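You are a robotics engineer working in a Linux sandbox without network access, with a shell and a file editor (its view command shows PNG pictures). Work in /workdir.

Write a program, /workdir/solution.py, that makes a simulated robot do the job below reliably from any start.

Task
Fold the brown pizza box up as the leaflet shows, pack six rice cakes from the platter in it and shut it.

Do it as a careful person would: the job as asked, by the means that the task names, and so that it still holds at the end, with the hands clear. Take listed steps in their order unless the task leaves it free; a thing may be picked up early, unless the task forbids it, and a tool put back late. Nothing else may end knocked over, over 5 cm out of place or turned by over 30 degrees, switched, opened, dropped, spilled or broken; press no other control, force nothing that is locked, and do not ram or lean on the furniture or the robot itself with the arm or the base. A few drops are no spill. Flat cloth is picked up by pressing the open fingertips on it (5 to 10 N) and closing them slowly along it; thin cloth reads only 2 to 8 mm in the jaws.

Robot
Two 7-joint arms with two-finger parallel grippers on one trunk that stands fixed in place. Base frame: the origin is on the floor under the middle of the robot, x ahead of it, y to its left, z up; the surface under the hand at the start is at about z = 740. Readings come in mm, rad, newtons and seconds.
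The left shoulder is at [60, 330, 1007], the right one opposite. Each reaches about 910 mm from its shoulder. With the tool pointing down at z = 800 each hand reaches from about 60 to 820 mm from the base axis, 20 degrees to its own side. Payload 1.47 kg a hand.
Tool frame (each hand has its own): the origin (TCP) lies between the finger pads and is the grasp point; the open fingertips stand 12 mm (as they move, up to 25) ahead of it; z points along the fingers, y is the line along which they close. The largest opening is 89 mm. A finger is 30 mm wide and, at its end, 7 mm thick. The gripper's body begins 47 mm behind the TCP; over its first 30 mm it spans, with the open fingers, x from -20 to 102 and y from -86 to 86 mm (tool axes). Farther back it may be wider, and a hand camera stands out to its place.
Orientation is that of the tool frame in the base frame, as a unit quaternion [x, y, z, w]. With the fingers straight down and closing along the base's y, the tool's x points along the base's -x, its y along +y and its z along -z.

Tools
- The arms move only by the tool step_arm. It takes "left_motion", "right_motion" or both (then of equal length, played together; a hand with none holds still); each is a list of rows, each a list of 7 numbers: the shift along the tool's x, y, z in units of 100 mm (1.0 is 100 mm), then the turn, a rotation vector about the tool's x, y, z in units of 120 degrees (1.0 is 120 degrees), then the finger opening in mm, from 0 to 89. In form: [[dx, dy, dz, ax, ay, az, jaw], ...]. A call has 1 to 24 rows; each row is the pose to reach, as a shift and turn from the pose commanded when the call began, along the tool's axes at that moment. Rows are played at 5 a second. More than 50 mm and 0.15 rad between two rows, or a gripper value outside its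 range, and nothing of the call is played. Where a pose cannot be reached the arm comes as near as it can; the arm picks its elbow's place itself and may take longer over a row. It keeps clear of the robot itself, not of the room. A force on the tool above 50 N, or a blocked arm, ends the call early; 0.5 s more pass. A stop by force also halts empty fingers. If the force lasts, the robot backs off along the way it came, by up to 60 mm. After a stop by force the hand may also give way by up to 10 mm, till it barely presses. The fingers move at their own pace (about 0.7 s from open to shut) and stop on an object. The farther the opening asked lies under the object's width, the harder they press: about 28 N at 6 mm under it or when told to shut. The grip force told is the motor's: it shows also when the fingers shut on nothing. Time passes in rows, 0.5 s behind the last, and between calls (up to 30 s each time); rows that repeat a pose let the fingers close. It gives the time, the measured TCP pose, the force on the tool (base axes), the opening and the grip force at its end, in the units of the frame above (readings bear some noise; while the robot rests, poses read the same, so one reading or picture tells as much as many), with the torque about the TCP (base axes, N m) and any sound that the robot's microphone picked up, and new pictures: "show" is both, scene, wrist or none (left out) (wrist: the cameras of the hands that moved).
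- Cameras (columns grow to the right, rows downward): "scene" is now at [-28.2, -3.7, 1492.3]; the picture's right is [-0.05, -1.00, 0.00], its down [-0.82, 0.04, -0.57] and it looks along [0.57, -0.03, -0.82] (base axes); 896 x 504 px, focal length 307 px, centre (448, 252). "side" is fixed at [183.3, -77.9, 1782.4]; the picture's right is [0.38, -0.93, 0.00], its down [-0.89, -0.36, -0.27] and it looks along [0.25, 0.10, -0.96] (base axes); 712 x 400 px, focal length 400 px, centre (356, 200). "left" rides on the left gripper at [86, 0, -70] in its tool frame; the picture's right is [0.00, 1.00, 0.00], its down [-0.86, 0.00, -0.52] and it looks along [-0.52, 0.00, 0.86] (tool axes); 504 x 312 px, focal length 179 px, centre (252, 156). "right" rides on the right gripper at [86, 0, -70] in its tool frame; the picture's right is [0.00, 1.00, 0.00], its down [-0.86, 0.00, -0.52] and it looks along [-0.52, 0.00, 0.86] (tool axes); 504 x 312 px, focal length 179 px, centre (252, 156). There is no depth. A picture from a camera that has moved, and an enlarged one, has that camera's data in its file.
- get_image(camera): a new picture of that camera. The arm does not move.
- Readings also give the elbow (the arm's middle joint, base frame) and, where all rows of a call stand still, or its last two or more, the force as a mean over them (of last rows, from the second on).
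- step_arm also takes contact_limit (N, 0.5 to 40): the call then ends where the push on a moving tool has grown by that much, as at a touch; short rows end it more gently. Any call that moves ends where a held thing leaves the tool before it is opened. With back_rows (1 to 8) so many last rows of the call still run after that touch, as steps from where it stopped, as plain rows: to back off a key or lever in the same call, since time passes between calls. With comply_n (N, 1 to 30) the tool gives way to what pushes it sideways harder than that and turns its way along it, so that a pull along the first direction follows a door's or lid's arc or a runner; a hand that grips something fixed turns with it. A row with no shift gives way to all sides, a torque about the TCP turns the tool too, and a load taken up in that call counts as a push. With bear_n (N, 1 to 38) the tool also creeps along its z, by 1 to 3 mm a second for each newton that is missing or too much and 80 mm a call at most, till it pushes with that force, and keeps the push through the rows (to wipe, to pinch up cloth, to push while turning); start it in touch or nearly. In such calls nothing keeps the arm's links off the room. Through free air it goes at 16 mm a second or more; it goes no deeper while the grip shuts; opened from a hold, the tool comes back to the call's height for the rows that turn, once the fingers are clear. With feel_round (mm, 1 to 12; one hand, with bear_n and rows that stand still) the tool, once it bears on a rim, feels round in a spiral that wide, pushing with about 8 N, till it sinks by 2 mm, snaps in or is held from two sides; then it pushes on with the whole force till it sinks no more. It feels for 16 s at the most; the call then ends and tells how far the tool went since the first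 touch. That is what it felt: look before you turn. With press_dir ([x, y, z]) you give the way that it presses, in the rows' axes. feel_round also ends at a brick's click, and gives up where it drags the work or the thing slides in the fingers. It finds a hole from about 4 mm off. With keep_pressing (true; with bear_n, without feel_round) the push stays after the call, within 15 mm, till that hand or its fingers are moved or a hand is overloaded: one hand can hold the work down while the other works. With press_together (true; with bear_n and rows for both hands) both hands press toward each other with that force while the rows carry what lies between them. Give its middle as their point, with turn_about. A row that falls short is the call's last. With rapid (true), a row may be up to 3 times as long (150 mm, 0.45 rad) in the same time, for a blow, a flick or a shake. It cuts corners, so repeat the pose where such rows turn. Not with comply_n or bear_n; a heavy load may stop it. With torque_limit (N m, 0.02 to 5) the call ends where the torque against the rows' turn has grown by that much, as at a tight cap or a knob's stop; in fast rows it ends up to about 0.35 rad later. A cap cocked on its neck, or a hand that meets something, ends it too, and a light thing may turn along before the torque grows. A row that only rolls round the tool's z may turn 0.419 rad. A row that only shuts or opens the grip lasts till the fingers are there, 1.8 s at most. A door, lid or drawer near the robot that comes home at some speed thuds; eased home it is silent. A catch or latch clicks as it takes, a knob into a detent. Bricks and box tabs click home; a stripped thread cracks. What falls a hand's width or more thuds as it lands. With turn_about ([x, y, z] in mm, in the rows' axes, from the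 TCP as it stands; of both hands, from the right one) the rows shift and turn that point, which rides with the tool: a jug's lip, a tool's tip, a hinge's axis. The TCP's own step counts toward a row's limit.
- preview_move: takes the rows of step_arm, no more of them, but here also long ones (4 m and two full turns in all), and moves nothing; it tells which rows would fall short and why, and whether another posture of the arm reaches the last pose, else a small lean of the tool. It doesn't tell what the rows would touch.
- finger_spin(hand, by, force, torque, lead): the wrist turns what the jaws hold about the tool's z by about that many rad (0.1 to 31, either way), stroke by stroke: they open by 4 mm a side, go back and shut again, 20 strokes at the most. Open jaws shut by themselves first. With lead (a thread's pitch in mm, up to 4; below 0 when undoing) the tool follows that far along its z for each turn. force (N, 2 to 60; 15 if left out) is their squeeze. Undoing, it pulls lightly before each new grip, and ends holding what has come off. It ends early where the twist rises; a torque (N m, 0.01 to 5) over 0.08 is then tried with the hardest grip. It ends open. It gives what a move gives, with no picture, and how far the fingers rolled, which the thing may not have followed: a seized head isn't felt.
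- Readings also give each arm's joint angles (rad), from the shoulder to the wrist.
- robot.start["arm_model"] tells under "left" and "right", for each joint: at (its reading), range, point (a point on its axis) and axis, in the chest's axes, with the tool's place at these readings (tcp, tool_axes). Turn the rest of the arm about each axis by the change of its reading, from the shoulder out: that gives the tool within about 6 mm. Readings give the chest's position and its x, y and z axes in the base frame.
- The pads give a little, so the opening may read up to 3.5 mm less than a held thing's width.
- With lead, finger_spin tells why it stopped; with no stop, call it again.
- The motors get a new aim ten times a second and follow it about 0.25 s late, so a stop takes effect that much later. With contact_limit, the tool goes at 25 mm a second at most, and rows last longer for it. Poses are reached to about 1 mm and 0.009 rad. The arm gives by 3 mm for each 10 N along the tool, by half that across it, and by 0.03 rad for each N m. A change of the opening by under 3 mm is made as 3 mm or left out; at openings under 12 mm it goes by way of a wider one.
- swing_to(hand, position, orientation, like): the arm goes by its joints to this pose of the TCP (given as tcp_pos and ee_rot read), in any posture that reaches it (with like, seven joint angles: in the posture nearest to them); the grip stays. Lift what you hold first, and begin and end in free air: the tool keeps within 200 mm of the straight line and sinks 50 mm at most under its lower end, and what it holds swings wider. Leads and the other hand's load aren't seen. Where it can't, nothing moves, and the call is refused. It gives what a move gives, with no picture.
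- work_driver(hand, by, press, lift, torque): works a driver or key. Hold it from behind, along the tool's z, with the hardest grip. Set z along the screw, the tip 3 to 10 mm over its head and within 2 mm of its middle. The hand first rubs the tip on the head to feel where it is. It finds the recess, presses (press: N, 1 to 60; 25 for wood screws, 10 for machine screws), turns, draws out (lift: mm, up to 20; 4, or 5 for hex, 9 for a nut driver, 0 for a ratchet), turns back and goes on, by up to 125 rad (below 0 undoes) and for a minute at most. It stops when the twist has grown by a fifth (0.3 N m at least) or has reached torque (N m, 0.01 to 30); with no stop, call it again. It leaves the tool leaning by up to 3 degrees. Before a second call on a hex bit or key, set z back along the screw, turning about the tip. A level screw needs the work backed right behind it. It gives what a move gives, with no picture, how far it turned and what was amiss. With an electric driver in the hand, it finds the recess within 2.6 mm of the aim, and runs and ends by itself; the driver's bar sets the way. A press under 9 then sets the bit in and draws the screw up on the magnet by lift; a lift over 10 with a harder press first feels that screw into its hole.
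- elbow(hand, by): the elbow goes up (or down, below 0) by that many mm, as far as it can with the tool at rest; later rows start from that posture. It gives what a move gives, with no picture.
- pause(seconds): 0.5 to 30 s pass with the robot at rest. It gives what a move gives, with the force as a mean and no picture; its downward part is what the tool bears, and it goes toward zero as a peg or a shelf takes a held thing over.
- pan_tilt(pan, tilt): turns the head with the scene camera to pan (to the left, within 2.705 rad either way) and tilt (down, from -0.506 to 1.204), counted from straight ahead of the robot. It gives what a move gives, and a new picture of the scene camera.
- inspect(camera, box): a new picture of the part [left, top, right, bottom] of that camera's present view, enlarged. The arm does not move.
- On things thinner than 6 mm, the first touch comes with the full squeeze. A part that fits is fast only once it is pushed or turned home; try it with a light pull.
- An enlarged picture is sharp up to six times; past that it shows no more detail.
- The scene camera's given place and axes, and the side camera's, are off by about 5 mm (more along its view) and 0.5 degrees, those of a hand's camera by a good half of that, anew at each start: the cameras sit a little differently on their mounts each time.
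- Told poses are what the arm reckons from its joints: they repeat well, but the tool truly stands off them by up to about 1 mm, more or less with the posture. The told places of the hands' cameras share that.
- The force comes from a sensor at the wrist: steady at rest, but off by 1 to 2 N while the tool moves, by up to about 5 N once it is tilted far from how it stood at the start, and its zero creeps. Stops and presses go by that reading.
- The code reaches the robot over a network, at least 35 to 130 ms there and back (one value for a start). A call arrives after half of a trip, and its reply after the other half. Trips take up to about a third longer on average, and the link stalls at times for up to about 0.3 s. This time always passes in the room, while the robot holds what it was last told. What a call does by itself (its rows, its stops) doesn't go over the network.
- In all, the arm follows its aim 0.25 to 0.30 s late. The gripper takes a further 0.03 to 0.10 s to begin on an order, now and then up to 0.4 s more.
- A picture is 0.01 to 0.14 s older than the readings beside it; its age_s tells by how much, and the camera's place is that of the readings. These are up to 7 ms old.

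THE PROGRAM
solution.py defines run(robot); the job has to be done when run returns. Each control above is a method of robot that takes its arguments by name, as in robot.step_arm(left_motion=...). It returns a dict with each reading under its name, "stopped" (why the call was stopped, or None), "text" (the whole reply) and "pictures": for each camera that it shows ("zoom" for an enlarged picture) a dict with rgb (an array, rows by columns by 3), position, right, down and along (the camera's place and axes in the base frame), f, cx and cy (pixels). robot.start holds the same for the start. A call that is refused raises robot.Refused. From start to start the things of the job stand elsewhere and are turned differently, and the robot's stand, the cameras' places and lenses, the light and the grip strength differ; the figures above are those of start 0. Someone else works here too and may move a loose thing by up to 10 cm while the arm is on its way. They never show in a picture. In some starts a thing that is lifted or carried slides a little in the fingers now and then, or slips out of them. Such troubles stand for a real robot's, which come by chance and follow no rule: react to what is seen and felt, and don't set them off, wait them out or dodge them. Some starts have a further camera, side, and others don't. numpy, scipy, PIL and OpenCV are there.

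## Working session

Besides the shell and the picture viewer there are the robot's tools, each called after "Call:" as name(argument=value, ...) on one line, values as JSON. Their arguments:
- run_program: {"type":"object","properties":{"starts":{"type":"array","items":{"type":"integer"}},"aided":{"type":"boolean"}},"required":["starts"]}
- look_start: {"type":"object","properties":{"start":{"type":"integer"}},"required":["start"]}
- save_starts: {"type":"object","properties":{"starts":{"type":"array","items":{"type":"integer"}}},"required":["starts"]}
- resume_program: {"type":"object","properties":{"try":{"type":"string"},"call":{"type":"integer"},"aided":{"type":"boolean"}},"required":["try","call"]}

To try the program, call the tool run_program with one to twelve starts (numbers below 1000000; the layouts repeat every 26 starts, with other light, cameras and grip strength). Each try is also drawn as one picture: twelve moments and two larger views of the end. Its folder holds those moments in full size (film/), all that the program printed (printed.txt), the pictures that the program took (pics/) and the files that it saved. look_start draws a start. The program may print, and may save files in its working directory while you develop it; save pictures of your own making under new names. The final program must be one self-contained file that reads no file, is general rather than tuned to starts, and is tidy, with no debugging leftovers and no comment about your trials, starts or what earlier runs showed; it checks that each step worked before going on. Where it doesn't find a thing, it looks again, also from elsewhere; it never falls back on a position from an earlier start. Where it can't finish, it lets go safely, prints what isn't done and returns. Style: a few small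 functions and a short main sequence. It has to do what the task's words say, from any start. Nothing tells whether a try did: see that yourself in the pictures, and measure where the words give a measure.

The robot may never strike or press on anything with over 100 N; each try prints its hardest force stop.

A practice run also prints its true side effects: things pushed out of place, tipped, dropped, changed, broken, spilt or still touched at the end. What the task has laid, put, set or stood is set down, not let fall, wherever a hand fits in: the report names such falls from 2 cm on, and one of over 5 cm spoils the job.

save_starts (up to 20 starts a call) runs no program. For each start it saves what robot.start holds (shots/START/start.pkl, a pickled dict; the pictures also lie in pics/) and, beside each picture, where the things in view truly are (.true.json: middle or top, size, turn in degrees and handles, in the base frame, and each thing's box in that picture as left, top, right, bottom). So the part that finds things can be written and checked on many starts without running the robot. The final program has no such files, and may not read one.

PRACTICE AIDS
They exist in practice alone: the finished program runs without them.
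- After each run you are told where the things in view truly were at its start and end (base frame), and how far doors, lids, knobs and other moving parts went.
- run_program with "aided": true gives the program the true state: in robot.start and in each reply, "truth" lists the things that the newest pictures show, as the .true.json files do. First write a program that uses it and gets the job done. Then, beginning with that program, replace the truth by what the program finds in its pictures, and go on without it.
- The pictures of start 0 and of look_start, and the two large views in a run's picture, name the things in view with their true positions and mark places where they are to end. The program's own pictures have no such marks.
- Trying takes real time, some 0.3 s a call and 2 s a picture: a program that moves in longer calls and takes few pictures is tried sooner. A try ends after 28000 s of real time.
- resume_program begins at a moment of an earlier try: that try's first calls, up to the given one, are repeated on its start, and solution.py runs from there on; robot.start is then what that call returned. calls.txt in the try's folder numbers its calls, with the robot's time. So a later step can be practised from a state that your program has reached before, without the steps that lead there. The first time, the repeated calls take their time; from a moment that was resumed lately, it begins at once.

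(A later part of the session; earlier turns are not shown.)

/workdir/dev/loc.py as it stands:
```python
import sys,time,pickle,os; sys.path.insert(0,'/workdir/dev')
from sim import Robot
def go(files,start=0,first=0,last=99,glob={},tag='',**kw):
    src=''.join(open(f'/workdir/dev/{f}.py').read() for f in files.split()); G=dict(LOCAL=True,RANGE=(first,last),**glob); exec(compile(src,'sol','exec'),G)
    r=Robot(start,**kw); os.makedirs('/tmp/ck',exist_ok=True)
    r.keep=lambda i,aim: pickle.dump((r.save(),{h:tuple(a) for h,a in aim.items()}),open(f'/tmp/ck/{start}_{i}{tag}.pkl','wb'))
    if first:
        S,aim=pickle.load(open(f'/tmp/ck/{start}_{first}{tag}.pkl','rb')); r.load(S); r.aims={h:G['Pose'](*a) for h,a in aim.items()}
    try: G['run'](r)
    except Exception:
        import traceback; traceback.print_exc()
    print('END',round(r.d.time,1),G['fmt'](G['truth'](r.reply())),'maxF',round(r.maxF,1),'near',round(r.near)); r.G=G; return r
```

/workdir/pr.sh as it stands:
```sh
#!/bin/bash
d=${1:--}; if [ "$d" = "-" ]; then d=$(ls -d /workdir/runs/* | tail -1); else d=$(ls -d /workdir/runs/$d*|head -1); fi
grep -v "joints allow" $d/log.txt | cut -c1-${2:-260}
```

```bash
cd /workdir; cat dev/sim.py; cat dev/tools.py; cat sheet.py; cat dev/mc.py
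```

```text
"""Local stand-in for the robot: my own rough model, for debugging motions."""
import math, numpy as np, mujoco, pickle, cv2
from scipy.spatial.transform import Rotation as Ro
from scipy.spatial import ConvexHull
def mir(p): return [(-a,b) for a,b in p]
def sym(p): return p+mir(p)[::-1]
WING=[(82,147.5),(90.5,149.7),(98.5,155.5),(107.5,165.7),(116,179),(124,192),(124,289),(82,305)]
FE=[(89.5,-88),(134,-88),(134,-127),(124,-147),(89.5,-147)]
BE=[(89.5,88),(134,88),(134,124),(124,144),(89.5,144)]
SW=[(86.5,-88),(136.5,-88),(136.5,88),(86.5,88)]
# name: parent, pivot, axis, outline, crease length, long name
PAN={'box':(None,(0,0),None,sym([(86.5,-91.5),(86.5,91.5)]),0,''),
'nS':('box',(-86.5,0),(0,1,0),mir(SW),176,'left side'),'fS':('box',(86.5,0),(0,-1,0),SW,176,'right side'),
'nFE':('nS',(-112,-88),(-1,0,0),mir(FE),44.5,'left front ear'),'fFE':('fS',(112,-88),(-1,0,0),FE,44.5,'right front ear'),
'nBE':('nS',(-112,88),(1,0,0),mir(BE),44.5,'left back ear'),'fBE':('fS',(112,88),(1,0,0),BE,44.5,'right back ear'),
'FW':('box',(0,-91.5),(-1,0,0),sym([(87,-91.5),(87,-141.5)]),174,'front wall'),
'WT':('FW',(0,-141.5),(-1,0,0),sym([(83,-141.5),(83,-148.5)]),166,'wall top'),
'IW':('WT',(0,-148.5),(-1,0,0),sym([(83,-148.5),(81,-195.5)]),166,'inner wall'),
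'BW':('box',(0,91.5),(1,0,0),sym([(86.5,91.5),(86.5,141.5)]),173,'back wall'),
'LID':('BW',(0,141.5),(1,0,0),sym([(82,141.5),(82,314)]),164,'lid'),
'nW':('LID',(-82,226),(0,1,0),mir(WING),158,'left lid wing'),'fW':('LID',(82,226),(0,-1,0),WING,158,'right lid wing'),
'FL':('LID',(0,314),(1,0,0),sym([(77,314),(65.5,354)]),154,'lid flap')}
def tip(w): return np.interp(w,[0,15,30,45,60,75,89],[24.2,24.9,24.8,23.4,20.7,17,12.1])
def width(q): return 2*(6.7+57.55*math.cos(.8543+q))
def f(a): return ' '.join(f'{x:.6g}' for x in np.ravel(a))
def boxv(x,y,z): return [(a,b,c) for a in x for b in y for c in z]
class Refused(Exception): pass
class Kin:
    def __init__(s,m,z0=1007):
        s.q0=np.array(m['at']); s.lim=np.array(m['range']); s.pt=np.array(m['point'])+[0,0,z0]; s.ax=np.array(m['axis']); s.ax/=np.linalg.norm(s.ax,axis=1)[:,None]
        s.tcp=np.array(m['tcp'])+[0,0,z0]; s.R=Ro.from_matrix(np.array(m['tool_axes']).T).as_matrix()
    def fk(s,q):
        R=np.eye(3); t=np.zeros(3); P=[];A=[]
        for p,a,d in zip(s.pt,s.ax,q-s.q0):
            P.append(R@p+t); A.append(R@a); r=cv2.Rodrigues(a*d)[0]; t=t+R@(p-r@p); R=R@r
        return R@s.tcp+t,R@s.R,np.array(P),np.array(A)
    def ik(s,q,p,R,n=40,pref=None):
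        q=q.copy()
        for i in range(n):
            p1,R1,P,A=s.fk(q); e=np.r_[(p-p1)/300,cv2.Rodrigues(R@R1.T)[0].ravel()]
            if np.abs(e).max()<3e-4 and (pref is None or i>0): break
            J=np.vstack([np.cross(A,p1-P).T/300,A.T]); Ji=J.T@np.linalg.inv(J@J.T+1e-3*np.eye(6)); d=Ji@e
            if pref is not None and i<n/2: d+=(np.eye(7)-Ji@J)@((pref-q)*[0,0,1,0,1,0,0])*0.2
            q=np.clip(q+d*min(1,.3/max(1e-9,np.abs(d).max())),s.lim[:,0]+.03,s.lim[:,1]-.03)
        return q,np.linalg.norm(e[:3])*300,np.degrees(np.linalg.norm(e[3:]))
def segdist(a,b,c,d):
    t=np.linspace(0,1,12)[:,None]; return np.linalg.norm((a+(b-a)*t)[:,None]-(c+(d-c)*t)[None],axis=2).min()
class Robot:
    Refused=Refused
    def __init__(s,start=0,mu=.5,mut=.48,My=.24,wt=1.,back=.47,seed=0,cake_kg=.05,verbose=True,pictures=False,shift=(0,0,0),spring=.05,ear=2.5,grip=16):
        import json
        st=pickle.load(open(f'/workdir/shots/{start}/start.pkl','rb')); B,PL=json.load(open('/workdir/dev/layouts.json'))[str(start)]
        s.edge=PL[0]-200; s.st=st; s.rng=np.random.default_rng(seed); s.verbose=verbose; s.pictures=pictures; s.back=back; s.PL=PL; s.grip=grip
        meshes={}; s.draw=[]
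        def geom(name,v,col,extra='',collide=True):
            v=np.array(v,float)/1000; meshes[name]=v; s.draw.append((name,v,col))
            return f'<geom name="{name}" type="mesh" mesh="{name}" {extra}/>'
        def bgeom(name,x,y,z,col,extra=''):
            c=np.array([np.mean(x),np.mean(y),np.mean(z)])/1000; h=np.abs([np.diff(x),np.diff(y),np.diff(z)]).ravel()/2000
            s.draw.append((name,np.array(boxv(x,y,z))/1000,col)); return f'<geom name="{name}" type="box" pos="{f(c)}" size="{f(h)}" {extra}/>'
        def panel(n):
            par,piv,ax,out,L,_=PAN[n]; o=np.array(out)-piv
            ex=f'density="245" friction="{mu} .005 .0001"'; col=(170,135,90)
            if len(o)==4 and len(set(o[:,0]))==2: g=bgeom(n,(o[:,0].min(),o[:,0].max()),(o[:,1].min(),o[:,1].max()),(-1.5,1.5),col,ex)
            else: g=geom(n,[(a,b,c) for a,b in o for c in(-1.5,1.5)],col,ex)
            kids=''.join(panel(k) for k in PAN if PAN[k][0]==n)
            if par is None: return f'<body name="box" pos="{(B[0]+shift[0])/1000} {(B[1]+shift[1])/1000} .7415" euler="0 0 {shift[2]}"><freejoint name="box"/>{g}{kids}</body>'
            pos=(np.array(piv)-PAN[par][1])/1000
            return f'<body name="{n}" pos="{f(pos)} 0"><joint name="{n}" axis="{f(ax)}" damping="{L*1.5e-5}" armature="{L*3e-7}" range="-90 178"/>{g}{kids}</body>'
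        def hand(h):
            ex=f'contype="2" conaffinity="1" mass="0" friction="{mu} .005 .0001"'; k=(45,45,48); t=''
            def bar(name,p,w,th):
                p=np.array(p,float); n=np.array([-p[1],p[0]])/np.linalg.norm(p)*th
                return geom(name,[(x,*(q+k*n)) for x in(-w,w) for q in(p*0,p) for k in(-1,1)],k,ex)
            ine='<inertial pos="0 0 0" mass=".02" diaginertia="1e-5 1e-5 1e-5"/>'; lim='solimplimit=".95 .99 .001" solreflimit=".005 1"'
            for i,sg in enumerate((-1,1)):
                v=lambda y,z: f'0 {sg*y/1000} {z/1000}'; ax=f'axis="{sg} 0 0"'
                t+=f'<body name="{h}d{i}" pos="{v(33.2,-85)}" gravcomp="1">{ine}<joint name="{h}f{i}" {ax} range="-.5 51" armature=".005" damping=".25" {lim}/>'+bar(f'{h}k{i}',(sg*38,-3.8),9,7)+f'<body name="{h}u{i}" pos="{v(31.5,-3.8)}" gravcomp="1">{ine}<joint {ax} range="-90 0" armature=".001" damping=".003" {lim}/>'+bar(f'{h}o{i}',(sg*6.3,47.1),9,7)+f'<site name="{h}q{i}" pos="{v(6.3,47.1)}"/></body></body>'
                t+=f'<body name="{h}s{i}" pos="{v(15.2,-78.6)}" gravcomp="1">{ine}<joint {ax} range="-17 51" armature=".001" stiffness="{spring}" springref="150" damping=".003"/>'+bar(f'{h}l{i}',(sg*37.8,43.4),15,6)+f'<body name="{h}f{i}" pos="{v(37.8,43.4)}" gravcomp="1">{ine}<joint name="{h}w{i}" {ax} range="-52 63" armature=".001" {lim}/><site name="{h}r{i}" pos="{v(18,-6.5)}"/>'+bgeom(f'{h}p{i}',(-15,15),(-sg*8.5,-sg*1.5),(8,44.4),k,ex.replace('contype="2" conaffinity="1"','contype="6" conaffinity="5"'))+bgeom(f'{h}t{i}',(-15,15),(-sg*6.5,-sg*1.5),(41,46.4),k,ex)+bgeom(f'{h}c{i}',(-8.5,8.5),(-sg*5.5,sg*4.5),(0,39),k,ex)+bar(f'{h}e{i}',(sg*22,-8),8,6)+'</body></body>'
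            t+=bgeom(f'{h}palm',(-22,22),(-40,40),(-100,-55),(200,200,205),ex)+bgeom(f'{h}body',(-38,38),(-48,48),(-250,-85),(225,225,228),ex)+bgeom(f'{h}cam',(72,102),(-22,22),(-95,-58),k,ex)+bgeom(f'{h}stalk',(20,90),(-10,10),(-115,-90),k,ex)+bgeom(f'{h}bb',(-55,-35),(-15,15),(-100,-72),k,ex)
            return f'<body name="{h}" gravcomp="1"><joint type="free" name="{h}"/><inertial pos="0 0 0" mass="2" diaginertia=".02 .02 .02"/>{t}</body>'
        w=bgeom('table',(s.edge,s.edge+700),(B[1]-640,B[1]+570),(720,740),(200,200,190),f'friction="{mut} .005 .0001" priority="1"')
        w+=f'<body name="platter" pos="{PL[0]/1000} {PL[1]/1000} .74"><freejoint/>'+bgeom('pl',(-117,117),(-75,75),(0,4),(120,120,125),'density="2500"')+''.join(bgeom(f'pl{i}',x,y,(4,12),(120,120,125),'mass="0"') for i,(x,y) in enumerate([((-117,117),(73,75)),((-117,117),(-75,-73)),((115,117),(-75,75)),((-117,-115),(-75,75))]))+'</body>'
        for i in range(6): w+=f'<body name="cake{i}" pos="{(PL[0]+75*(i//2-1))/1000} {(PL[1]+37*(i%2*2-1))/1000} .758" euler="0 0 {-90+s.rng.uniform(-4,4)}"><freejoint/>'+bgeom(f'cake{i}',(-22,22),(-20,20),(-14,14),(240,236,225),f'mass="{cake_kg}" friction=".6 .005 .0001"')+bgeom(f'st{i}',(-10,10),(-10,10),(14,14.2),(120,30,35),'contype="0" conaffinity="0" mass="0"')+'</body>'
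        w+=panel('box')+hand('left')+hand('right')
        xml=f'''<mujoco><option timestep=".001" cone="elliptic" impratio="5" integrator="implicitfast"><flag multiccd="enable"/></option><default><geom solref=".004 1" solimp=".97 .995 .0005" friction=".4 .005 .0001"/></default>
        <asset>{''.join(f'<mesh name="{n}" vertex="{f(v)}"/>' for n,v in meshes.items())}</asset><worldbody>{w}</worldbody>
        <contact><exclude body1="FW" body2="IW"/></contact>
        <equality>{''.join(f'<joint joint1="{h}f0" joint2="{h}f1" solref=".004 1"/>' for h in('left','right'))}<connect name="latch" site1="a" site2="b" active="false" solref=".005 1"/><connect name="latch2" site1="c" site2="d" active="false" solref=".005 1"/>{''.join(f'<connect site1="{h}q{i}" site2="{h}r{i}" solimp=".95 .99 .001" solref=".004 1"/>' for h in('left','right') for i in(0,1))}</equality></mujoco>'''
        xml=xml.replace('<joint name="IW"','<site name="a" pos="0 -.05 0"/><joint name="IW"').replace('<freejoint name="box"/>','<freejoint name="box"/><site name="b" pos="0 -.0845 0"/><site name="d" pos="0 -.081 .05"/>').replace('<joint name="LID"','<site name="c" pos="0 .1725 0"/><joint name="LID"')
        s.m=m=mujoco.MjModel.from_xml_string(xml); s.d=d=mujoco.MjData(m)
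        s.J=[n for n in PAN if n!='box']; s.jid=[m.joint(n).id for n in s.J]; s.qa=m.jnt_qposadr[s.jid]; s.My=np.array([My*PAN[n][4]/176*(wt if n=='WT' else ear if n.endswith('E') else 1) for n in s.J]); s.rest=np.zeros(len(s.J)); s.el=np.full(len(s.J),np.radians(14))
        s.H={}; s.rev=np.array([.2 if n in("BW","LID") else .13 for n in s.J])
        for h in('left','right'):
            j=m.joint(h); a=j.qposadr[0]; v=j.dofadr[0]; p=np.array(st[h+'_tcp_pos']); R=Ro.from_quat(st[h+'_ee_rot'])
            d.qpos[a:a+3]=p/1000; d.qpos[a+3:a+7]=np.roll(R.as_quat(),1); m.dof_damping[v:v+3]=200; m.dof_damping[v+3:v+6]=2.5
            fa=[m.joint(f'{h}f{i}').qposadr[0] for i in(0,1)]; pass
            s.H[h]=dict(a=a,v=v,b=m.body(h).id,cmd=(p,R),aim=[p/1000,np.roll(R.as_quat(),1)],lag=[p/1000,np.roll(R.as_quat(),1)],jaw=88.7,ja=88.7,fa=fa,fv=[m.joint(f'{h}f{i}').dofadr[0] for i in(0,1)],fb=[m.body(f'{h}f{i}').id for i in(0,1)],kin=Kin(st['arm_model'][h]),q=np.array(st[h+'_joint angles']),g=0)
        s.faces=[]
        for n,v,col in s.draw:
            hl=ConvexHull(v); eq=np.unique(np.round(hl.equations,5)+0.,axis=0)
            for e in eq:
                pts=v[np.abs(v@e[:3]+e[3])<2e-5]
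                if len(pts)<3: continue
                c=pts.mean(0); x=pts[0]-c; y=np.cross(e[:3],x); s.faces.append((m.geom(n).bodyid[0],pts[np.argsort(np.arctan2((pts-c)@y,(pts-c)@x))]*1000,e[:3],col))
        s.film=[]; s.said=set(); s.maxF=0; s.sound=''; s.hist=[]; s.near=1e9
        s.run(.1); s.d.time=0; s.start=s.reply(show=['scene','left','right']); s.start['arm_model']=st['arm_model']
    def say(s,key,t):
        if s.verbose and (key,int(s.d.time/3)) not in s.said: s.said.add((key,int(s.d.time/3))); print(f'  [sim {s.d.time:.1f}]',t)
    def run(s,T):
        m,d=s.m,s.d; r=np.zeros(3)
        for _ in range(int(round(T/.005))):
            for h,H in s.H.items():
                a=H['a']; L=H['lag']; L[0]=L[0]+(H['aim'][0]-L[0])*.045; q=H['aim'][1]; q=q*np.sign(q@L[1]); q=L[1]+(q-L[1])*.045; L[1]=q/np.sqrt(q@q)
                mujoco.mju_subQuat(r,L[1],d.qpos[a+3:a+7]); v=H['v']
                d.qfrc_applied[v:v+3]=2500*(L[0]-d.qpos[a:a+3]); d.qfrc_applied[v+3:v+6]=33*r
                w=width(d.qpos[H['fa'][0]]); H['ja']+=min(.65,max(-.65,H['jaw']-H['ja']))
                g=max(-s.grip,min(s.grip,(H['ja']-w-(3 if H['jaw']<1 else 0))*6)); H['g']=-g; d.qfrc_applied[H['fv']]=-g*.055-.11
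            th=d.qpos[s.qa]; up=th-s.rest>s.el
            s.el=np.where(up,np.maximum(s.el,s.back*th+.035),s.el); s.el=np.where(th-s.rest>s.el*.97,np.maximum(np.maximum(.2,.38*th),s.el-(s.el-.38*th)*.005/4),s.el); s.rest=np.clip(s.rest,th-s.el,th+np.where(s.rest>.1,s.rev,s.el))
            m.qpos_spring[s.qa]=s.rest; m.jnt_stiffness[s.jid]=s.My/s.el
            mujoco.mj_step(m,d,5)
            for e,a,b in((2,'a','b'),(3,'c','d')):
                if not d.eq_active[e] and np.linalg.norm(d.site(a).xpos-d.site(b).xpos)<.0035: d.eq_active[e]=1; s.sound='click'
    def pose(s,h): a=s.H[h]['a']; return s.d.qpos[a:a+3]*1000,Ro.from_quat(np.roll(s.d.qpos[a+3:a+7],-1))
    def force(s,h): v=s.H[h]['v']; return s.d.qfrc_constraint[v:v+3].copy()
    def curl(s,h): return [round(np.degrees(s.d.joint(f'{h}w{i}').qpos[0]+s.d.qpos[s.m.jnt_qposadr[s.m.body(f'{h}s{i}').jntadr[0]]])) for i in(0,1)]
    def angles(s): return {n:np.degrees(s.d.qpos[a]) for n,a in zip(s.J,s.qa)}
    def truth(s):
        out=[]
        def body(n,name):
            b=s.d.body(n); R=b.xmat.reshape(3,3); return dict(name=name,centre=np.round(b.xpos*1000,1).tolist(),yaw=round(np.degrees(np.arctan2(R[1,0],R[0,0])),1),tilt=round(np.degrees(np.arccos(min(1,R[2,2])))))
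        out.append(body('box','brown pizza box')); p=body('platter','platter'); p['yaw']-=90; out.append(p); out+=[body(f'cake{i}','rice cake') for i in range(6)]
        return out+[dict(name='brown pizza box '+PAN[n][5],now=a) for n,a in s.angles().items()]
    def cam(s,n):
        if n in s.H:
            p,R=s.pose(n); return dict(position=p+R.apply([86,0,-70]),right=R.apply([0,1,0]),down=R.apply([-.856,0,-.517]),along=R.apply([-.517,0,.856]),f=179,cx=252,cy=156,size=(504,312))
        c={k:v for k,v in s.st['pictures'][n].items() if k!='rgb'}; c['size']=s.st['pictures'][n]['rgb'].shape[1::-1]; return c
    def render(s,c,lines=True):
        W,H=c['size']; img=np.full((H,W,3),70,np.uint8); zb=np.zeros((H,W),np.float32); M=np.array([c['right'],c['down'],c['along']])
        for b,pts,n,col in s.faces:
            R=s.d.xmat[b].reshape(3,3); P=(pts@R.T+s.d.xpos[b]*1000-c['position'])@M.T; nw=R@n; nc=M@nw; k=nc@P[0]
            if k>=0 or P[:,2].max()<16: continue
            if P[:,2].min()<15:
                Q=[]
                for a,e in zip(P,np.roll(P,-1,0)):
                    if a[2]>=15: Q.append(a)
                    if (a[2]>=15)!=(e[2]>=15): Q.append(a+(e-a)*(15-a[2])/(e[2]-a[2]))
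                P=np.array(Q)
            uv=P[:,:2]/P[:,2:]*c['f']+[c['cx'],c['cy']]-.5; lo=np.maximum(0,np.floor(uv.min(0))).astype(int); hi=np.minimum([W,H],np.ceil(uv.max(0))+1).astype(int)
            if (hi<=lo).any(): continue
            mk=np.zeros((hi-lo)[::-1],np.uint8); poly=np.round((uv-lo)*16).astype(np.int32); cv2.fillConvexPoly(mk,poly,1,8,4)
            if lines: cv2.polylines(mk,[poly],True,2,1,8,4)
            iz=(nc[0]*(np.arange(lo[0],hi[0])+.5-c['cx'])[None]/c['f']+nc[1]*(np.arange(lo[1],hi[1])+.5-c['cy'])[:,None]/c['f']+nc[2])/k
            iz=np.clip(iz,1/P[:,2].max(),1/P[:,2].min()); sl=np.s_[lo[1]:hi[1],lo[0]:hi[0]]; ok=(mk>0)&(iz>zb[sl]); zb[sl][ok]=iz[ok]
            cc=np.array(col)*(.72+.28*(nw@[-.35,.25,.9])); img[sl][ok]=cc; img[sl][ok&(mk==2)]=cc*.55
        return img
    def view(s,az=200,el=30,dist=900,at=None,size=(440,330),f=800):
        at=s.d.body('box').xpos*1000+[0,0,60] if at is None else np.array(at); a,e=np.radians([az,el]); al=-np.array([np.cos(a)*np.cos(e),np.sin(a)*np.cos(e),np.sin(e)]); r=np.cross(al,[0,0,1]); r/=np.linalg.norm(r)
        return s.render(dict(position=at-al*dist,right=r,down=np.cross(al,r),along=al,f=f,cx=size[0]/2,cy=size[1]/2,size=size))
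    def reply(s,stopped=None,show=()):
        r=dict(stopped=stopped,text=f'sound: {s.sound}' if s.sound else '',time_s=round(s.d.time,1),pictures={},truth=s.truth()); s.sound=''
        for h,H in s.H.items():
            p,R=s.pose(h); r.update({h+'_tcp_pos':p.round(1).tolist(),h+'_ee_rot':R.as_quat().tolist(),h+'_wrist_force':s.force(h).round(1).tolist(),h+'_gripper_width':round(width(s.d.qpos[H['fa'][0]]),1),h+'_grip_force':round(max(0,H['g']),1),h+'_joint angles':H['q'].round(3).tolist()})
        for n in show:
            c=s.cam(n); c['rgb']=s.render(c,False) if s.pictures else np.zeros(c['size'][::-1]+(3,),np.uint8); r['pictures'][n]=c
        return r
    def check(s):
        m,d=s.m,s.d; fr=np.zeros(6)
        for i,c in enumerate(d.contact):
            a,b=sorted([m.geom(c.geom1).name,m.geom(c.geom2).name],key=lambda n:not n.startswith(('left','right')))
            if a.startswith(('left','right')) and not (b[:4]==a[:4]):
                part=a.replace('left','').replace('right','')
                if part not in('p0','p1','c0','c1','t0','t1') or b.startswith('pl') or (b=='table' and part[0]!='t'):
                    mujoco.mj_contactForce(m,d,i,fr)
                    if fr[0]>.3: s.say((a,b),f'{a} touches {b} {fr[0]:.1f} N')
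        for h in s.H:
            if max(s.curl(h))>10: s.say('curl'+h,f'{h} fingers curl {s.curl(h)}')
        gs={h:[g for g in range(m.ngeom) if m.geom(g).name.startswith(h)] for h in s.H}
        if np.linalg.norm(s.pose('left')[0]-s.pose('right')[0])<260:
            dm=min((mujoco.mj_geomDistance(m,d,a,b,.03,None),a,b) for a in gs['left'] for b in gs['right']); s.near=min(s.near,dm[0]*1000)
            if dm[0]<.02: s.say('hh',f'hands {dm[0]*1000:.0f} mm apart: {m.geom(dm[1]).name} {m.geom(dm[2]).name}')
        L,R=[H['kin'].fk(H['q'])[2][[3,4,6]] for H in s.H.values()]
        dd=min(segdist(L[i],L[i+1],R[j],R[j+1]) for i in(0,1) for j in(0,1))
        if dd<125: s.say('aa',f'arm axes {dd:.0f} mm apart')
    def aim(s,h,p,R): s.H[h]['aim']=[p/1000,np.roll(R.as_quat(),1)]
    def step_arm(s,left_motion=None,right_motion=None,show='none',contact_limit=None,rapid=False,**kw):
        M={h:np.array(v,float) for h,v in(('left',left_motion),('right',right_motion)) if v is not None}; n=len(next(iter(M.values()))); k=3 if rapid else 1
        if not 1<=n<=24 or any(len(v)!=n for v in M.values()): raise Refused('rows')
        P={}
        for h,v in M.items():
            p0,R0=s.H[h]['cmd']; P[h]=[(p0,R0)]+[(p0+R0.apply(r[:3]*100),R0*Ro.from_rotvec(r[3:6]*np.radians(120))) for r in v]
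            if v[:,6].min()<0 or v[:,6].max()>89: raise Refused('jaw')
            for (a,A),(b,Bq) in zip(P[h],P[h][1:]):
                rv=(A.inv()*Bq).as_rotvec()
                if np.linalg.norm(a-b)>50.01*k or np.linalg.norm(rv)>.1501*k: raise Refused(f'row too long {np.linalg.norm(a-b):.0f} {np.linalg.norm(rv):.3f}')
        s.run(.06); F0={h:s.force(h) for h in M}; stop=None
        for i in range(n):
            T=.2
            for h in M:
                H=s.H[h]; H['q'],ep,er=H['kin'].ik(H['q'],P[h][i+1][0],P[h][i+1][1].as_matrix(),pref=np.zeros(7))
                if ep>1 or er>.5: s.say('ik'+h,f'{h} UNREACHABLE by {ep:.0f} mm {er:.0f} deg at {P[h][i+1][0].round()} q={H["q"].round(2)}')
                d=np.linalg.norm(P[h][i+1][0]-P[h][i][0])
                if contact_limit: T=max(T,d/25)
                if d<1e-6 and (P[h][i+1][1]*P[h][i][1].inv()).magnitude()<1e-6 and M[h][i,6]!=H['jaw']: T=max(T,abs(M[h][i,6]-H['jaw'])/130+.15)
                H['jaw']=M[h][i,6]
            K=int(round(T/.04)); rv={h:(P[h][i][1].inv()*P[h][i+1][1]).as_rotvec() for h in M}
            for j in range(1,K+1):
                for h in M: s.aim(h,P[h][i][0]+(P[h][i+1][0]-P[h][i][0])*j/K,P[h][i][1]*Ro.from_rotvec(rv[h]*j/K))
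                s.run(.04)
                for h in s.H:
                    F=s.force(h); s.maxF=max(s.maxF,np.linalg.norm(F))
                    if np.linalg.norm(F)>50: stop=f'force on {h}'
                    if contact_limit and h in M and np.linalg.norm(F-F0[h])>contact_limit: stop='contact'
                if stop: break
            s.check(); s.hist.append((s.d.time,s.d.qpos.copy(),s.m.body_pos.copy()))
            if stop: break
        for h in M:
            s.H[h]['cmd']=s.pose(h) if stop else P[h][-1]; s.H[h]['cmd']=(s.H[h]['cmd'][0].copy(),s.H[h]['cmd'][1]); s.aim(h,*s.H[h]['cmd'])
        s.run(.5); s.hist.append((s.d.time,s.d.qpos.copy(),s.m.body_pos.copy()))
        return s.reply(stop,{'none':[],'scene':['scene'],'wrist':list(M),'both':['scene',*M]}[show])
    def swing_to(s,hand,position,orientation,like=None):
        H=s.H[hand]; p=np.array(position,float); R=Ro.from_quat(orientation); best=[]
        for q7 in(None,-2.5,0,2.5):
            q=np.array(like if like is not None else H['q'],float); q0=q.copy(); q[6]=q[6] if q7 is None else q7
            q,ep,er=H['kin'].ik(q,p,R.as_matrix(),200)
            if ep<1 and er<.5: best.append((np.linalg.norm(q-q0),q))
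        if not best: raise Refused('unreachable')
        q1=min(best,key=lambda b:b[0])[1]; K=int(max(25,np.abs(q1-H['q']).max()*25))
        for j in range(1,K+1):
            a,A,_,_=H['kin'].fk(H['q']+(q1-H['q'])*j/K); s.aim(hand,a,Ro.from_matrix(A)); s.run(.04)
        H['q']=q1; H['cmd']=(p,R); s.aim(hand,p,R); s.run(.5); return s.reply()
    def pause(s,seconds): s.run(seconds); return s.reply()
    def get_image(s,camera): s.run(.08); return s.reply(show=[camera])
    def inspect(s,camera,box):
        c=s.cam(camera); k=c['size'][0]/(box[2]-box[0]); c.update(f=c['f']*k,cx=(c['cx']-box[0])*k,cy=(c['cy']-box[1])*k,size=(c['size'][0],int((box[3]-box[1])*k)))
        c['rgb']=s.render(c,False) if s.pictures else np.zeros(c['size'][::-1]+(3,),np.uint8); r=s.reply(); r['pictures']['zoom']=c; return r
    def save(s): return (s.d.qpos.copy(),s.d.qvel.copy(),s.d.time,s.d.eq_active.copy(),s.rest.copy(),s.el.copy(),{h:{k:v for k,v in H.items() if k!='kin'} for h,H in s.H.items()})
    def load(s,S):
        s.d.qpos[:],s.d.qvel[:],s.d.time,s.d.eq_active[:len(S[3])],s.rest,s.el=S[:6]
        for h in s.H: s.H[h].update(S[6][h])
        s.run(.05); s.start=s.reply()
    def sheet(s,t0=0,t1=1e9,n=12,cols=4,out='/workdir/my/s.png',**kw):
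        from PIL import Image
        hs=[h for h in s.hist if t0<=h[0]<=t1]; keep=s.d.qpos.copy(); ims=[]
        for i in np.linspace(0,len(hs)-1,n).round().astype(int):
            t,q,bp=hs[i]; s.d.qpos[:]=q; s.m.body_pos[:]=bp; mujoco.mj_kinematics(s.m,s.d); im=s.view(**kw); cv2.putText(im,f'{t:.1f}',(4,16),0,.55,(255,255,0),2); ims.append(im)
        s.d.qpos[:]=keep; mujoco.mj_kinematics(s.m,s.d)
        Image.fromarray(np.vstack([np.hstack(ims[i:i+cols]) for i in range(0,n,cols)])).save(out)
import numpy as np, json, cv2
from PIL import Image
def load(path):
    c=json.load(open(path.replace('.png','.json')))
    for k in ('position','right','down','along'): c[k]=np.array(c[k])
    c['rgb']=np.array(Image.open(path).convert('RGB'))
    return c
def proj(c,P):
    d=np.asarray(P,float)-c['position']; z=d@c['along']
    return np.stack([c['cx']+c['f']*(d@c['right'])/z,c['cy']+c['f']*(d@c['down'])/z],-1)
def back(c,uv,z):
    uv=np.asarray(uv,float)
    d=c['along']+((uv[...,0:1]-c['cx'])*c['right']+(uv[...,1:2]-c['cy'])*c['down'])/c['f']
    return c['position']+d*((z-c['position'][2])/d[...,2:3])
def top(c,x0,x1,y0,y1,z,s=2):
    xs=x1-(np.arange(int((x1-x0)*s))+.5)/s; ys=y1-(np.arange(int((y1-y0)*s))+.5)/s
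    Xg,Yg=np.meshgrid(xs,ys,indexing='ij')
    uv=proj(c,np.stack([Xg,Yg,np.full_like(Xg,z)],-1)).astype(np.float32)-0.5
    return cv2.remap(c['rgb'],uv[...,0],uv[...,1],cv2.INTER_CUBIC)
import glob,os,sys
def sheet(files,out,cols=3,w=640):
    ims=[Image.open(f).convert('RGB') for f in files]
    ims=[im.resize((w,int(im.height*w/im.width))) for im in ims]
    h=max(im.height for im in ims); rows=(len(ims)+cols-1)//cols
    W=np.zeros((rows*h,cols*w,3),np.uint8)
    for i,(im,f) in enumerate(zip(ims,files)):
        a=np.array(im); cv2.putText(a,os.path.basename(f)[:-4],(4,16),0,.55,(255,255,0),2)
        W[(i//cols)*h:(i//cols)*h+a.shape[0],(i%cols)*w:(i%cols+1)*w]=a
    Image.fromarray(W).save(out)
def lastrun(): return sorted(glob.glob('/workdir/runs/*'))[-1]
import sys; sys.path.insert(0,'/workdir/dev')
from tools import *
a=sys.argv[1:]
run=lastrun() if a[0]=='-' else glob.glob(f'/workdir/runs/{a[0]}*')[0]
fs=sorted(glob.glob(f'{run}/pics/*{a[1] if a[1]!="all" else ""}.png')); fs=[f for f in fs if not os.path.basename(f).startswith('000')]
n=len(fs)
if len(a)>2: fs=eval(f'fs[{a[2]}]')
sheet(fs,'/workdir/my/s.png',int(a[3]) if len(a)>3 else 3,int(a[4]) if len(a)>4 else 560); print(run,n,len(fs))
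import sys,io,contextlib
from loc import *
import numpy as np
files=sys.argv[1]; noise=float(sys.argv[2])
for st in sys.argv[3:]:
    st=int(st); buf=io.StringIO()
    with contextlib.redirect_stdout(buf),contextlib.redirect_stderr(buf):
        r=go(files,st,0,99,glob=dict(NOISE=noise,RNG=np.random.default_rng(st)),seed=st)
    t=buf.getvalue(); open(f'/tmp/mc_{st}.txt','w').write(t)
    print('#####',st); print('\n'.join(l[:170] for l in t.split('\n') if l.startswith(('END','SHORT','Runtime','sim.Ref','KeyE','Value','Index','Type','Name')) or ('[sim' in l and 'hands 0 mm' not in l))[:1500],flush=True)
```

```bash
cd /workdir; grep -n "def fold_ear" -A32 dev/a1.py; ./pr.sh 022_start0 200 | head -80; ls runs | tail -30
```

```text
92:def fold_ear(rig, box, hand, s, e):
93-    """s: near or far side, e: front or back."""
94-    def spot(inward, beyond, jaw, z=7):
95-        return tip_at(box.at(s * (86.5 - inward + jaw / 2), e * (88 + beyond), z), box.tool(90 * e), jaw)
96-    way = [spot(-60, 48, 0), spot(-10, 53, 0), spot(15, 44, 0), spot(28, 28, 0), spot(32, 22, 20), spot(34, 17, 50), spot(35, 3, 50), spot(33, -2, 40), spot(30, -8, 33), spot(20, -18, 23)]
97-    way += [spot(8, -24, 10)] * 4 if e > 0 else [spot(19, -19, 22)] * 2
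98-    rig.move(**{hand: over(rig, hand, way[0], 60)})
99-    rig.move(step=26, **{hand: way[1:] + [spot(24, -20, 28), spot(38, -16, 43), spot(38, -16, 43, 62)]})
100-
101-
102-def grip_pose(box, name, station, angle, reach, tilt, flip, jaw=0, offset=0):
103-    """Jaws on both faces of a panel that stands at `angle`, the tips `reach` from its crease."""
104-    b, panel = box.but(**{name: angle}), PANELS[name]
105-    normal, axis = b.way(0, 0, 1, name), b.way(*panel.axis, on=name)
106-    radial = np.cross(normal, axis)
107-    z = -turn(normal, tilt).apply(radial)
108-    R = Rotation.from_matrix(np.column_stack([np.cross(flip * normal, z), flip * normal, z]))
109-    point = b.at(*(panel.pivot + station * np.abs(panel.axis)), on=name) + reach * radial + offset * normal
110-    return Pose(point - 24.2 * z, R, jaw)
111-
112-
113-def crease_front(rig, box):
114-    def at(wall, top, jaw=7, offset=0):
115-        return grip_pose(box.but(FW=wall, WT=10), "IW", -78, top - 10, 13, 0, -1, jaw, offset)
116-    start = at(2, 43, 64, -13)
117-    rig.move(right=over(rig, 'right', shifted(start, -45 * start.R.apply(Z)), 60))
118-    rig.move(step=20, right=start)
119-    peek(rig, box, 'right', 'fork', False)
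120-    rig.move(step=5, right=at(4, 41))
121-    rig.move(right=[at(np.interp(a, [41, 70], [4, 12]), a) for a in span(41, 90)] + [at(12, 90)] * 3)
122-    peek(rig, box, 'right', 'max', False); brief(rig, 'max', 'right')
123-    rig.move(right=[at(a, np.interp(a, [12, 45, 80], [90, 60, 48])) for a in span(12, 80)] + [at(80, 48)] * 3)
124-    peek(rig, box, 'right', 'raised', False); brief(rig, 'max', 'right')
   == 0 survey t=7.3: x=463 y=117 yaw=0.0
   == 1 pull t=15.3: x=350 y=116 yaw=0.0
press left [-3.3  1.3 16.9]
   == 2 start_far_wall t=31.5: x=363 y=115 yaw=2.0 fS=15
press left [-0.6 -0.5 26. ]
   pressed t=35.1: x=363 y=114 yaw=2.0 fS=15
   held t=47.9: x=364 y=115 yaw=2.0 nS=148 nFE=-33 nBE=-32 fS=15
max r t=47.9 e=[-3.4 -0.5  3.2] F=[-7.6 -4.1  8.6] w=0.0 g=22.1 
   == 3 fold_near_wall t=53.2: x=364 y=115 yaw=2.0 nS=87 fS=15 nBE=-15
press right [-2.9 -5.5 26.5]
   pressed t=59.9: x=363 y=116 yaw=2.0 fS=15 nS=87 nFE=-15
SHORT/STOP [] stopped in row 3 (left hand): the force on the tool passed its limit at 50 N (the readings are from after the stop); the commanded pose is now the measured one [array([-0.9, -0.3,  4.5])
Traceback (most recent call last):
  File "solution.py", line 541, in run
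    try: run_(robot)
         ~~~~^^^^^^^
  File "solution.py", line 557, in run_
    step(rig, box); peek(rig, box, cam, f'== {i} {step.__name__}')
    ~~~~^^^^^^^^^^
  File "solution.py", line 312, in fold_far_wall
    rig.move(step=25, left=shifted(pose(17), box.way(15, 0)))
    ~~~~~~~~^^^^^^^^^^^^^^^^^^^^^^^^^^^^^^^^^^^^^^^^^^^^^^^^^
  File "solution.py", line 93, in move
    if stopped and ("passed its limit" in stopped or "force on" in stopped): raise RuntimeError(stopped)
                                                                             ^^^^^^^^^^^^^^^^^^^^^^^^^^^
RuntimeError: stopped in row 3 (left hand): the force on the tool passed its limit at 50 N (the readings are from after the stop); the commanded pose is now the measured one

012_start0
014_start0
014_start26
014_start52
015_start0
015_start12
015_start2
015_start26
016_start0
016_start2
017_start2
018_start2
019_start2
020_start0
020_start1
020_start16
020_start17
020_start2
020_start3
020_start4
020_start7
021_start1
022_start0
022_start1
022_start16
022_start17
022_start2
022_start3
022_start4
022_start7
```

```bash
cd /workdir; for s in 0 1 2 3 4 7 16 17; do echo "## 020 $s"; ./pr.sh 020_start$s 150 | grep -E "== [4-9]|SHORT|held t" | tail -8; done; for s in 1 2 3 4 7 16 17; do echo "## 022 $s"; ./pr.sh 022_start$s 170 | grep -E "== [4-6]|SHORT" | head -5; done
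```

```text
## 020 0
## 020 1
## 020 2
## 020 3
## 020 4
## 020 7
## 020 16
## 020 17
## 022 1
   == 4 fold_far_wall t=81.2: x=463 y=116 yaw=3.0 fS=86 nS=86 fFE=-13 nFE=-13 fBE=-13
   == 5 back_ears t=101.2: x=497 y=97 yaw=-20.0 nS=86 fS=75 nFE=-13 nBE=6 fFE=-13
   == 6 front_ears t=138.8: x=451 y=93 yaw=-1.0 fBE=73 nS=72 nBE=6 fS=72 fFE=90
SHORT/STOP ['left'] stopped in row 6 (left hand): the force on the tool changed by as much as was asked (hand on the other arm); the commanded pose now lies on the row's 
## 022 2
SHORT/STOP [] stopped in row 3 (left hand): the force on the tool passed its limit at 50 N (the readings are from after the stop); the commanded pose is now the measured 
## 022 3
   == 4 fold_far_wall t=79.9: x=462 y=117 yaw=2.0 fS=86 nS=86 fFE=-13 nFE=-13 fBE=-13
   == 5 back_ears t=99.5: x=496 y=78 yaw=-15.0 nS=86 fS=77 nBE=12 nFE=-13 fBE=72
   == 6 front_ears t=138.3: x=449 y=75 yaw=-1.0 fBE=72 nBE=12 nS=74 fS=72 fFE=90
SHORT/STOP ['left'] stopped in row 5 (left hand): the force on the tool changed by as much as was asked (hand on the other arm); the commanded pose now lies on the row's 
## 022 4
   == 4 fold_far_wall t=78.6: x=515 y=102 yaw=12.0 fS=86 nS=86 fFE=-11 nFE=-11 fBE=-11
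   == 5 back_ears t=97.5: x=555 y=66 yaw=-5.0 nS=86 fS=75 nBE=18 nFE=-11 fBE=71
   == 6 front_ears t=132.9: x=454 y=64 yaw=0.0 fBE=71 nBE=18 fS=77 nS=71 fFE=90
SHORT/STOP ['right'] stopped in row 5 (right hand): the held thing left the tool; the commanded pose is now the measured one [array([ -0.1,  12.9, -71.8])] 
SHORT/STOP ['left'] stopped in row 3 (left hand): the force on the tool passed its limit at 51 N (the readings are from after the stop) (hand on the other arm); the comma
## 022 7
   == 4 fold_far_wall t=79.4: x=362 y=115 yaw=2.0 fS=87 nS=86 fFE=-16 nFE=-13 fBE=-16
SHORT/STOP ['left'] stopped in row 14 (left hand): the force on the tool passed its limit at 54 N (the readings are from after the stop); the commanded pose is now the me
## 022 16
   == 4 fold_far_wall t=77.5: x=361 y=16 yaw=2.0 fS=86 nS=88 fFE=-12 nFE=-17 fBE=-12
   == 5 back_ears t=97.8: x=362 y=16 yaw=1.0 fS=72 nS=72 fBE=90 fFE=-12 nFE=-17
   == 6 front_ears t=133.6: x=350 y=16 yaw=0.0 nBE=90 fBE=90 nS=72 fS=72 fFE=90
SHORT/STOP ['right'] stopped in row 5 (right hand): the held thing left the tool; the commanded pose is now the measured one [array([ -0.8,   9.7, -71.2])] 
SHORT/STOP ['left'] stopped in row 6 (right hand): the force on the tool passed its limit at 54 N (the readings are from after the stop) (hand on the other arm); the comm
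## 022 17
   == 4 fold_far_wall t=79.2: x=413 y=63 yaw=2.0 fS=86 nS=86 fFE=-12 nFE=-12 fBE=-12
   == 5 back_ears t=99.3: x=414 y=63 yaw=2.0 fS=71 nS=71 fBE=90 fFE=-12 nFE=-12
   == 6 front_ears t=134.3: x=400 y=61 yaw=0.0 fBE=90 nBE=90 fS=72 nS=72 fFE=90
SHORT/STOP ['right'] stopped in row 5 (right hand): the held thing left the tool; the commanded pose is now the measured one [array([ -0.3,  11.3, -71.4])] 
SHORT/STOP ['left'] stopped in row 6 (right hand): the force on the tool passed its limit at 56 N (the readings are from after the stop) (hand on the other arm); the comm
```

```bash
cd /workdir; grep -n "def fold_ear" -A18 dev/a2.py; grep -n "def back_ears" -A22 dev/a1.py; ls runs/022_start1 runs/022_start1/film; cat runs/022_start1/calls.txt | sed -n 30,75p | cut -c1-150
```

```text
116:def fold_ear(rig, box, hand, s, e):
117-    """s: near or far side, e: front or back."""
118-    wall = "nS" if s < 0 else "fS"
119-    name = wall[0] + ("FE" if e < 0 else "BE")
120-
121-    def pose(angle):
122-        b = box.but(**{name: angle, wall: 88})
123-        R = box.tool(0, 90 + 90 * s, ramp(angle, 60, 130, 0, 12))
124-        return touch(b.at(99 * s, 130 * e, -CARD / 2, name), R, b.way(0, 0, 1, name))
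125-    rig.move(**{hand: over(rig, hand, pose(-42), 65)})
126-    rig.move(step=24, **{hand: [pose(a) for a in span(-42, EAR, 18)] + [pose(EAR)] * 4 + [pose(a) for a in span(EAR, 70, 22)]})
127-
128-
129-EAR = 178
130-
131-
132-def hover(rig, box, hand, v):
133-    side = 1 if hand == 'left' else -1
134-    rig.move(**{hand: [shifted(rig.aim[hand], Z * max(0, TABLE + 90 - rig.aim[hand].p[2])), Pose(box.at(30, v, 140), box.tool(0, 90 * side, 8), 0)]})
141:def back_ears(rig, box):
142-    for s in (1, -1):
143-        fold_ear(rig, box, 'left', s, 1); peek(rig, box, 'left', 'ear')
144-
145-
146-def front_ears(rig, box):
147-    rig.move(right=[shifted(rig.aim['right'], 80 * Z), tip_at(box.at(60, -170, 90), box.tool(-90), 58)])
148-    press(rig, 'left', box.at(5, 62, 1.5), box.tool(0, 90, 38))
149-    for s in (1, -1):
150-        fold_ear(rig, box, 'right', s, -1); peek(rig, box, 'right', 'ear')
151-
152-
153-def pull(rig, box):
154-    edge = (thing(rig.robot.start, 'platter') or [dict(centre=[box['x']])])[0]['centre'][0] - 200
155-    drag(rig, box, edge + OVERHANG)
156-
157-
158-STEPS = [(pull, 'left'), (start_far_wall, 'left'), (fold_near_wall, 'right'), (fold_far_wall, 'left'), (back_ears, 'left'), (front_ears, 'right'), (crease_front, 'right'), (roll_front, 'right')]
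runs/022_start1:
calls.txt
film
film.png
log.txt
looks.jsonl
pics
printed.txt
solution.py

runs/022_start1/film:
00_0s.png
01_14s.png
02_30s.png
03_43s.png
04_60s.png
05_76s.png
06_101s.png
07_119s.png
08_136s.png
09_151s.png
10_173s.png
11_184s.png
30 42.6 s step_arm
31 50.2 s pause
32 50.3 s get_image
33 50.4 s get_image
34 52.6 s step_arm
35 54.5 s step_arm
36 54.6 s get_image
37 54.7 s get_image
38 54.9 s get_image
39 57.3 s step_arm
40 60.2 s step_arm
41 61.6 s step_arm
42 62.7 s step_arm
43 62.8 s get_image
44 62.9 s get_image
45 63.0 s get_image
46 64.3 s step_arm
47 68.6 s step_arm
48 76.2 s pause
49 76.3 s get_image
50 76.5 s get_image
51 78.7 s step_arm
52 81.2 s step_arm
53 81.3 s get_image
54 81.4 s get_image
55 81.5 s get_image
56 83.6 s step_arm
57 89.0 s step_arm
58 90.1 s step_arm
59 92.7 s step_arm
60 98.1 s step_arm
61 99.3 s step_arm
62 101.2 s step_arm
63 101.3 s get_image
64 101.5 s get_image
65 101.6 s get_image
66 103.6 s step_arm
67 105.3 s step_arm
68 108.1 s step_arm
69 111.2 s step_arm
70 112.2 s step_arm
71 112.3 s get_image
72 112.5 s get_image
73 112.6 s get_image
74 116.2 s step_arm
75 117.7 s step_arm
```

```bash
cd /workdir; for s in 0 1 2 3 4 7 16 17; do echo "## 020 $s"; grep -E "== [3-5]|SHORT|ear t|press" runs/020_start$s/printed.txt | cut -c1-130 | tail -n +3 | head -10; done; for s in 1 3 4 7 16 17; do echo "## 022 $s"; ./pr.sh 022_start$s 170 | grep -E "press r|max l" | head -2; done
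```

```text
## 020 0
## 020 1
## 020 2
## 020 3
## 020 4
## 020 7
## 020 16
## 020 17
## 022 1
press right [-6.2 -5.5 26.2]
max l t=76.2 e=[4.5 0.5 6.8] F=[ 5.1  2.2 10.6] w=0.0 g=16.9 
## 022 3
press right [-7.1 -5.9 24.9]
max l t=75.5 e=[ 4.  -0.1  6.8] F=[ 4.3  2.7 11.1] w=0.0 g=22.3 
## 022 4
press right [-6.3 -4.6 23.2]
max l t=73.7 e=[3.4 0.8 7.4] F=[3.5 2.2 9.5] w=0.0 g=22.3 
## 022 7
press right [-2.1 -4.8 28.5]
max l t=74.8 e=[ 3.9 -0.4  5.4] F=[ 2.8  2.4 12. ] w=0.0 g=22.0 
## 022 16
press right [-3.9 -1.7 20.3]
max l t=72.7 e=[ 4.2 -0.   6.3] F=[ 4.   2.  10.7] w=0.0 g=22.3 
## 022 17
press right [-4.5 -3.2 26.5]
max l t=74.4 e=[4.8 0.9 6.6] F=[ 4.6  3.1 10.5] w=0.0 g=21.7 
```

```bash
cd /workdir; ls runs/020_start1; head -c 2500 runs/020_start1/printed.txt; echo; head -c 2500 runs/020_start17/printed.txt
```

```text
calls.txt
film
film.png
log.txt
looks.jsonl
pics
printed.txt
solution.py
Traceback (most recent call last):
  File "solution.py", line 550, in run
    step(rig, box); peek(rig, box, cam, f'== {i} {step.__name__}')
                    ~~~~^^^^^^^^^^^^^^^^^^^^^^^^^^^^^^^^^^^^^^^^^^
  File "solution.py", line 192, in peek
    with open('looks.jsonl','a') as f: f.write(json.dumps(dict(tag=tag,t=r['time_s'],shots=shots,prior=box,seen=d,edge=rig.edge,readings={k:v for k,v in r.items() if k.startswith(('left_','right_'))}),default=float)+'\n')
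                                                                         ~^^^^^^^^^^
KeyError: 'time_s'

Traceback (most recent call last):
  File "solution.py", line 550, in run
    step(rig, box); peek(rig, box, cam, f'== {i} {step.__name__}')
                    ~~~~^^^^^^^^^^^^^^^^^^^^^^^^^^^^^^^^^^^^^^^^^^
  File "solution.py", line 192, in peek
    with open('looks.jsonl','a') as f: f.write(json.dumps(dict(tag=tag,t=r['time_s'],shots=shots,prior=box,seen=d,edge=rig.edge,readings={k:v for k,v in r.items() if k.startswith(('left_','right_'))}),default=float)+'\n')
                                                                         ~^^^^^^^^^^
KeyError: 'time_s'
```

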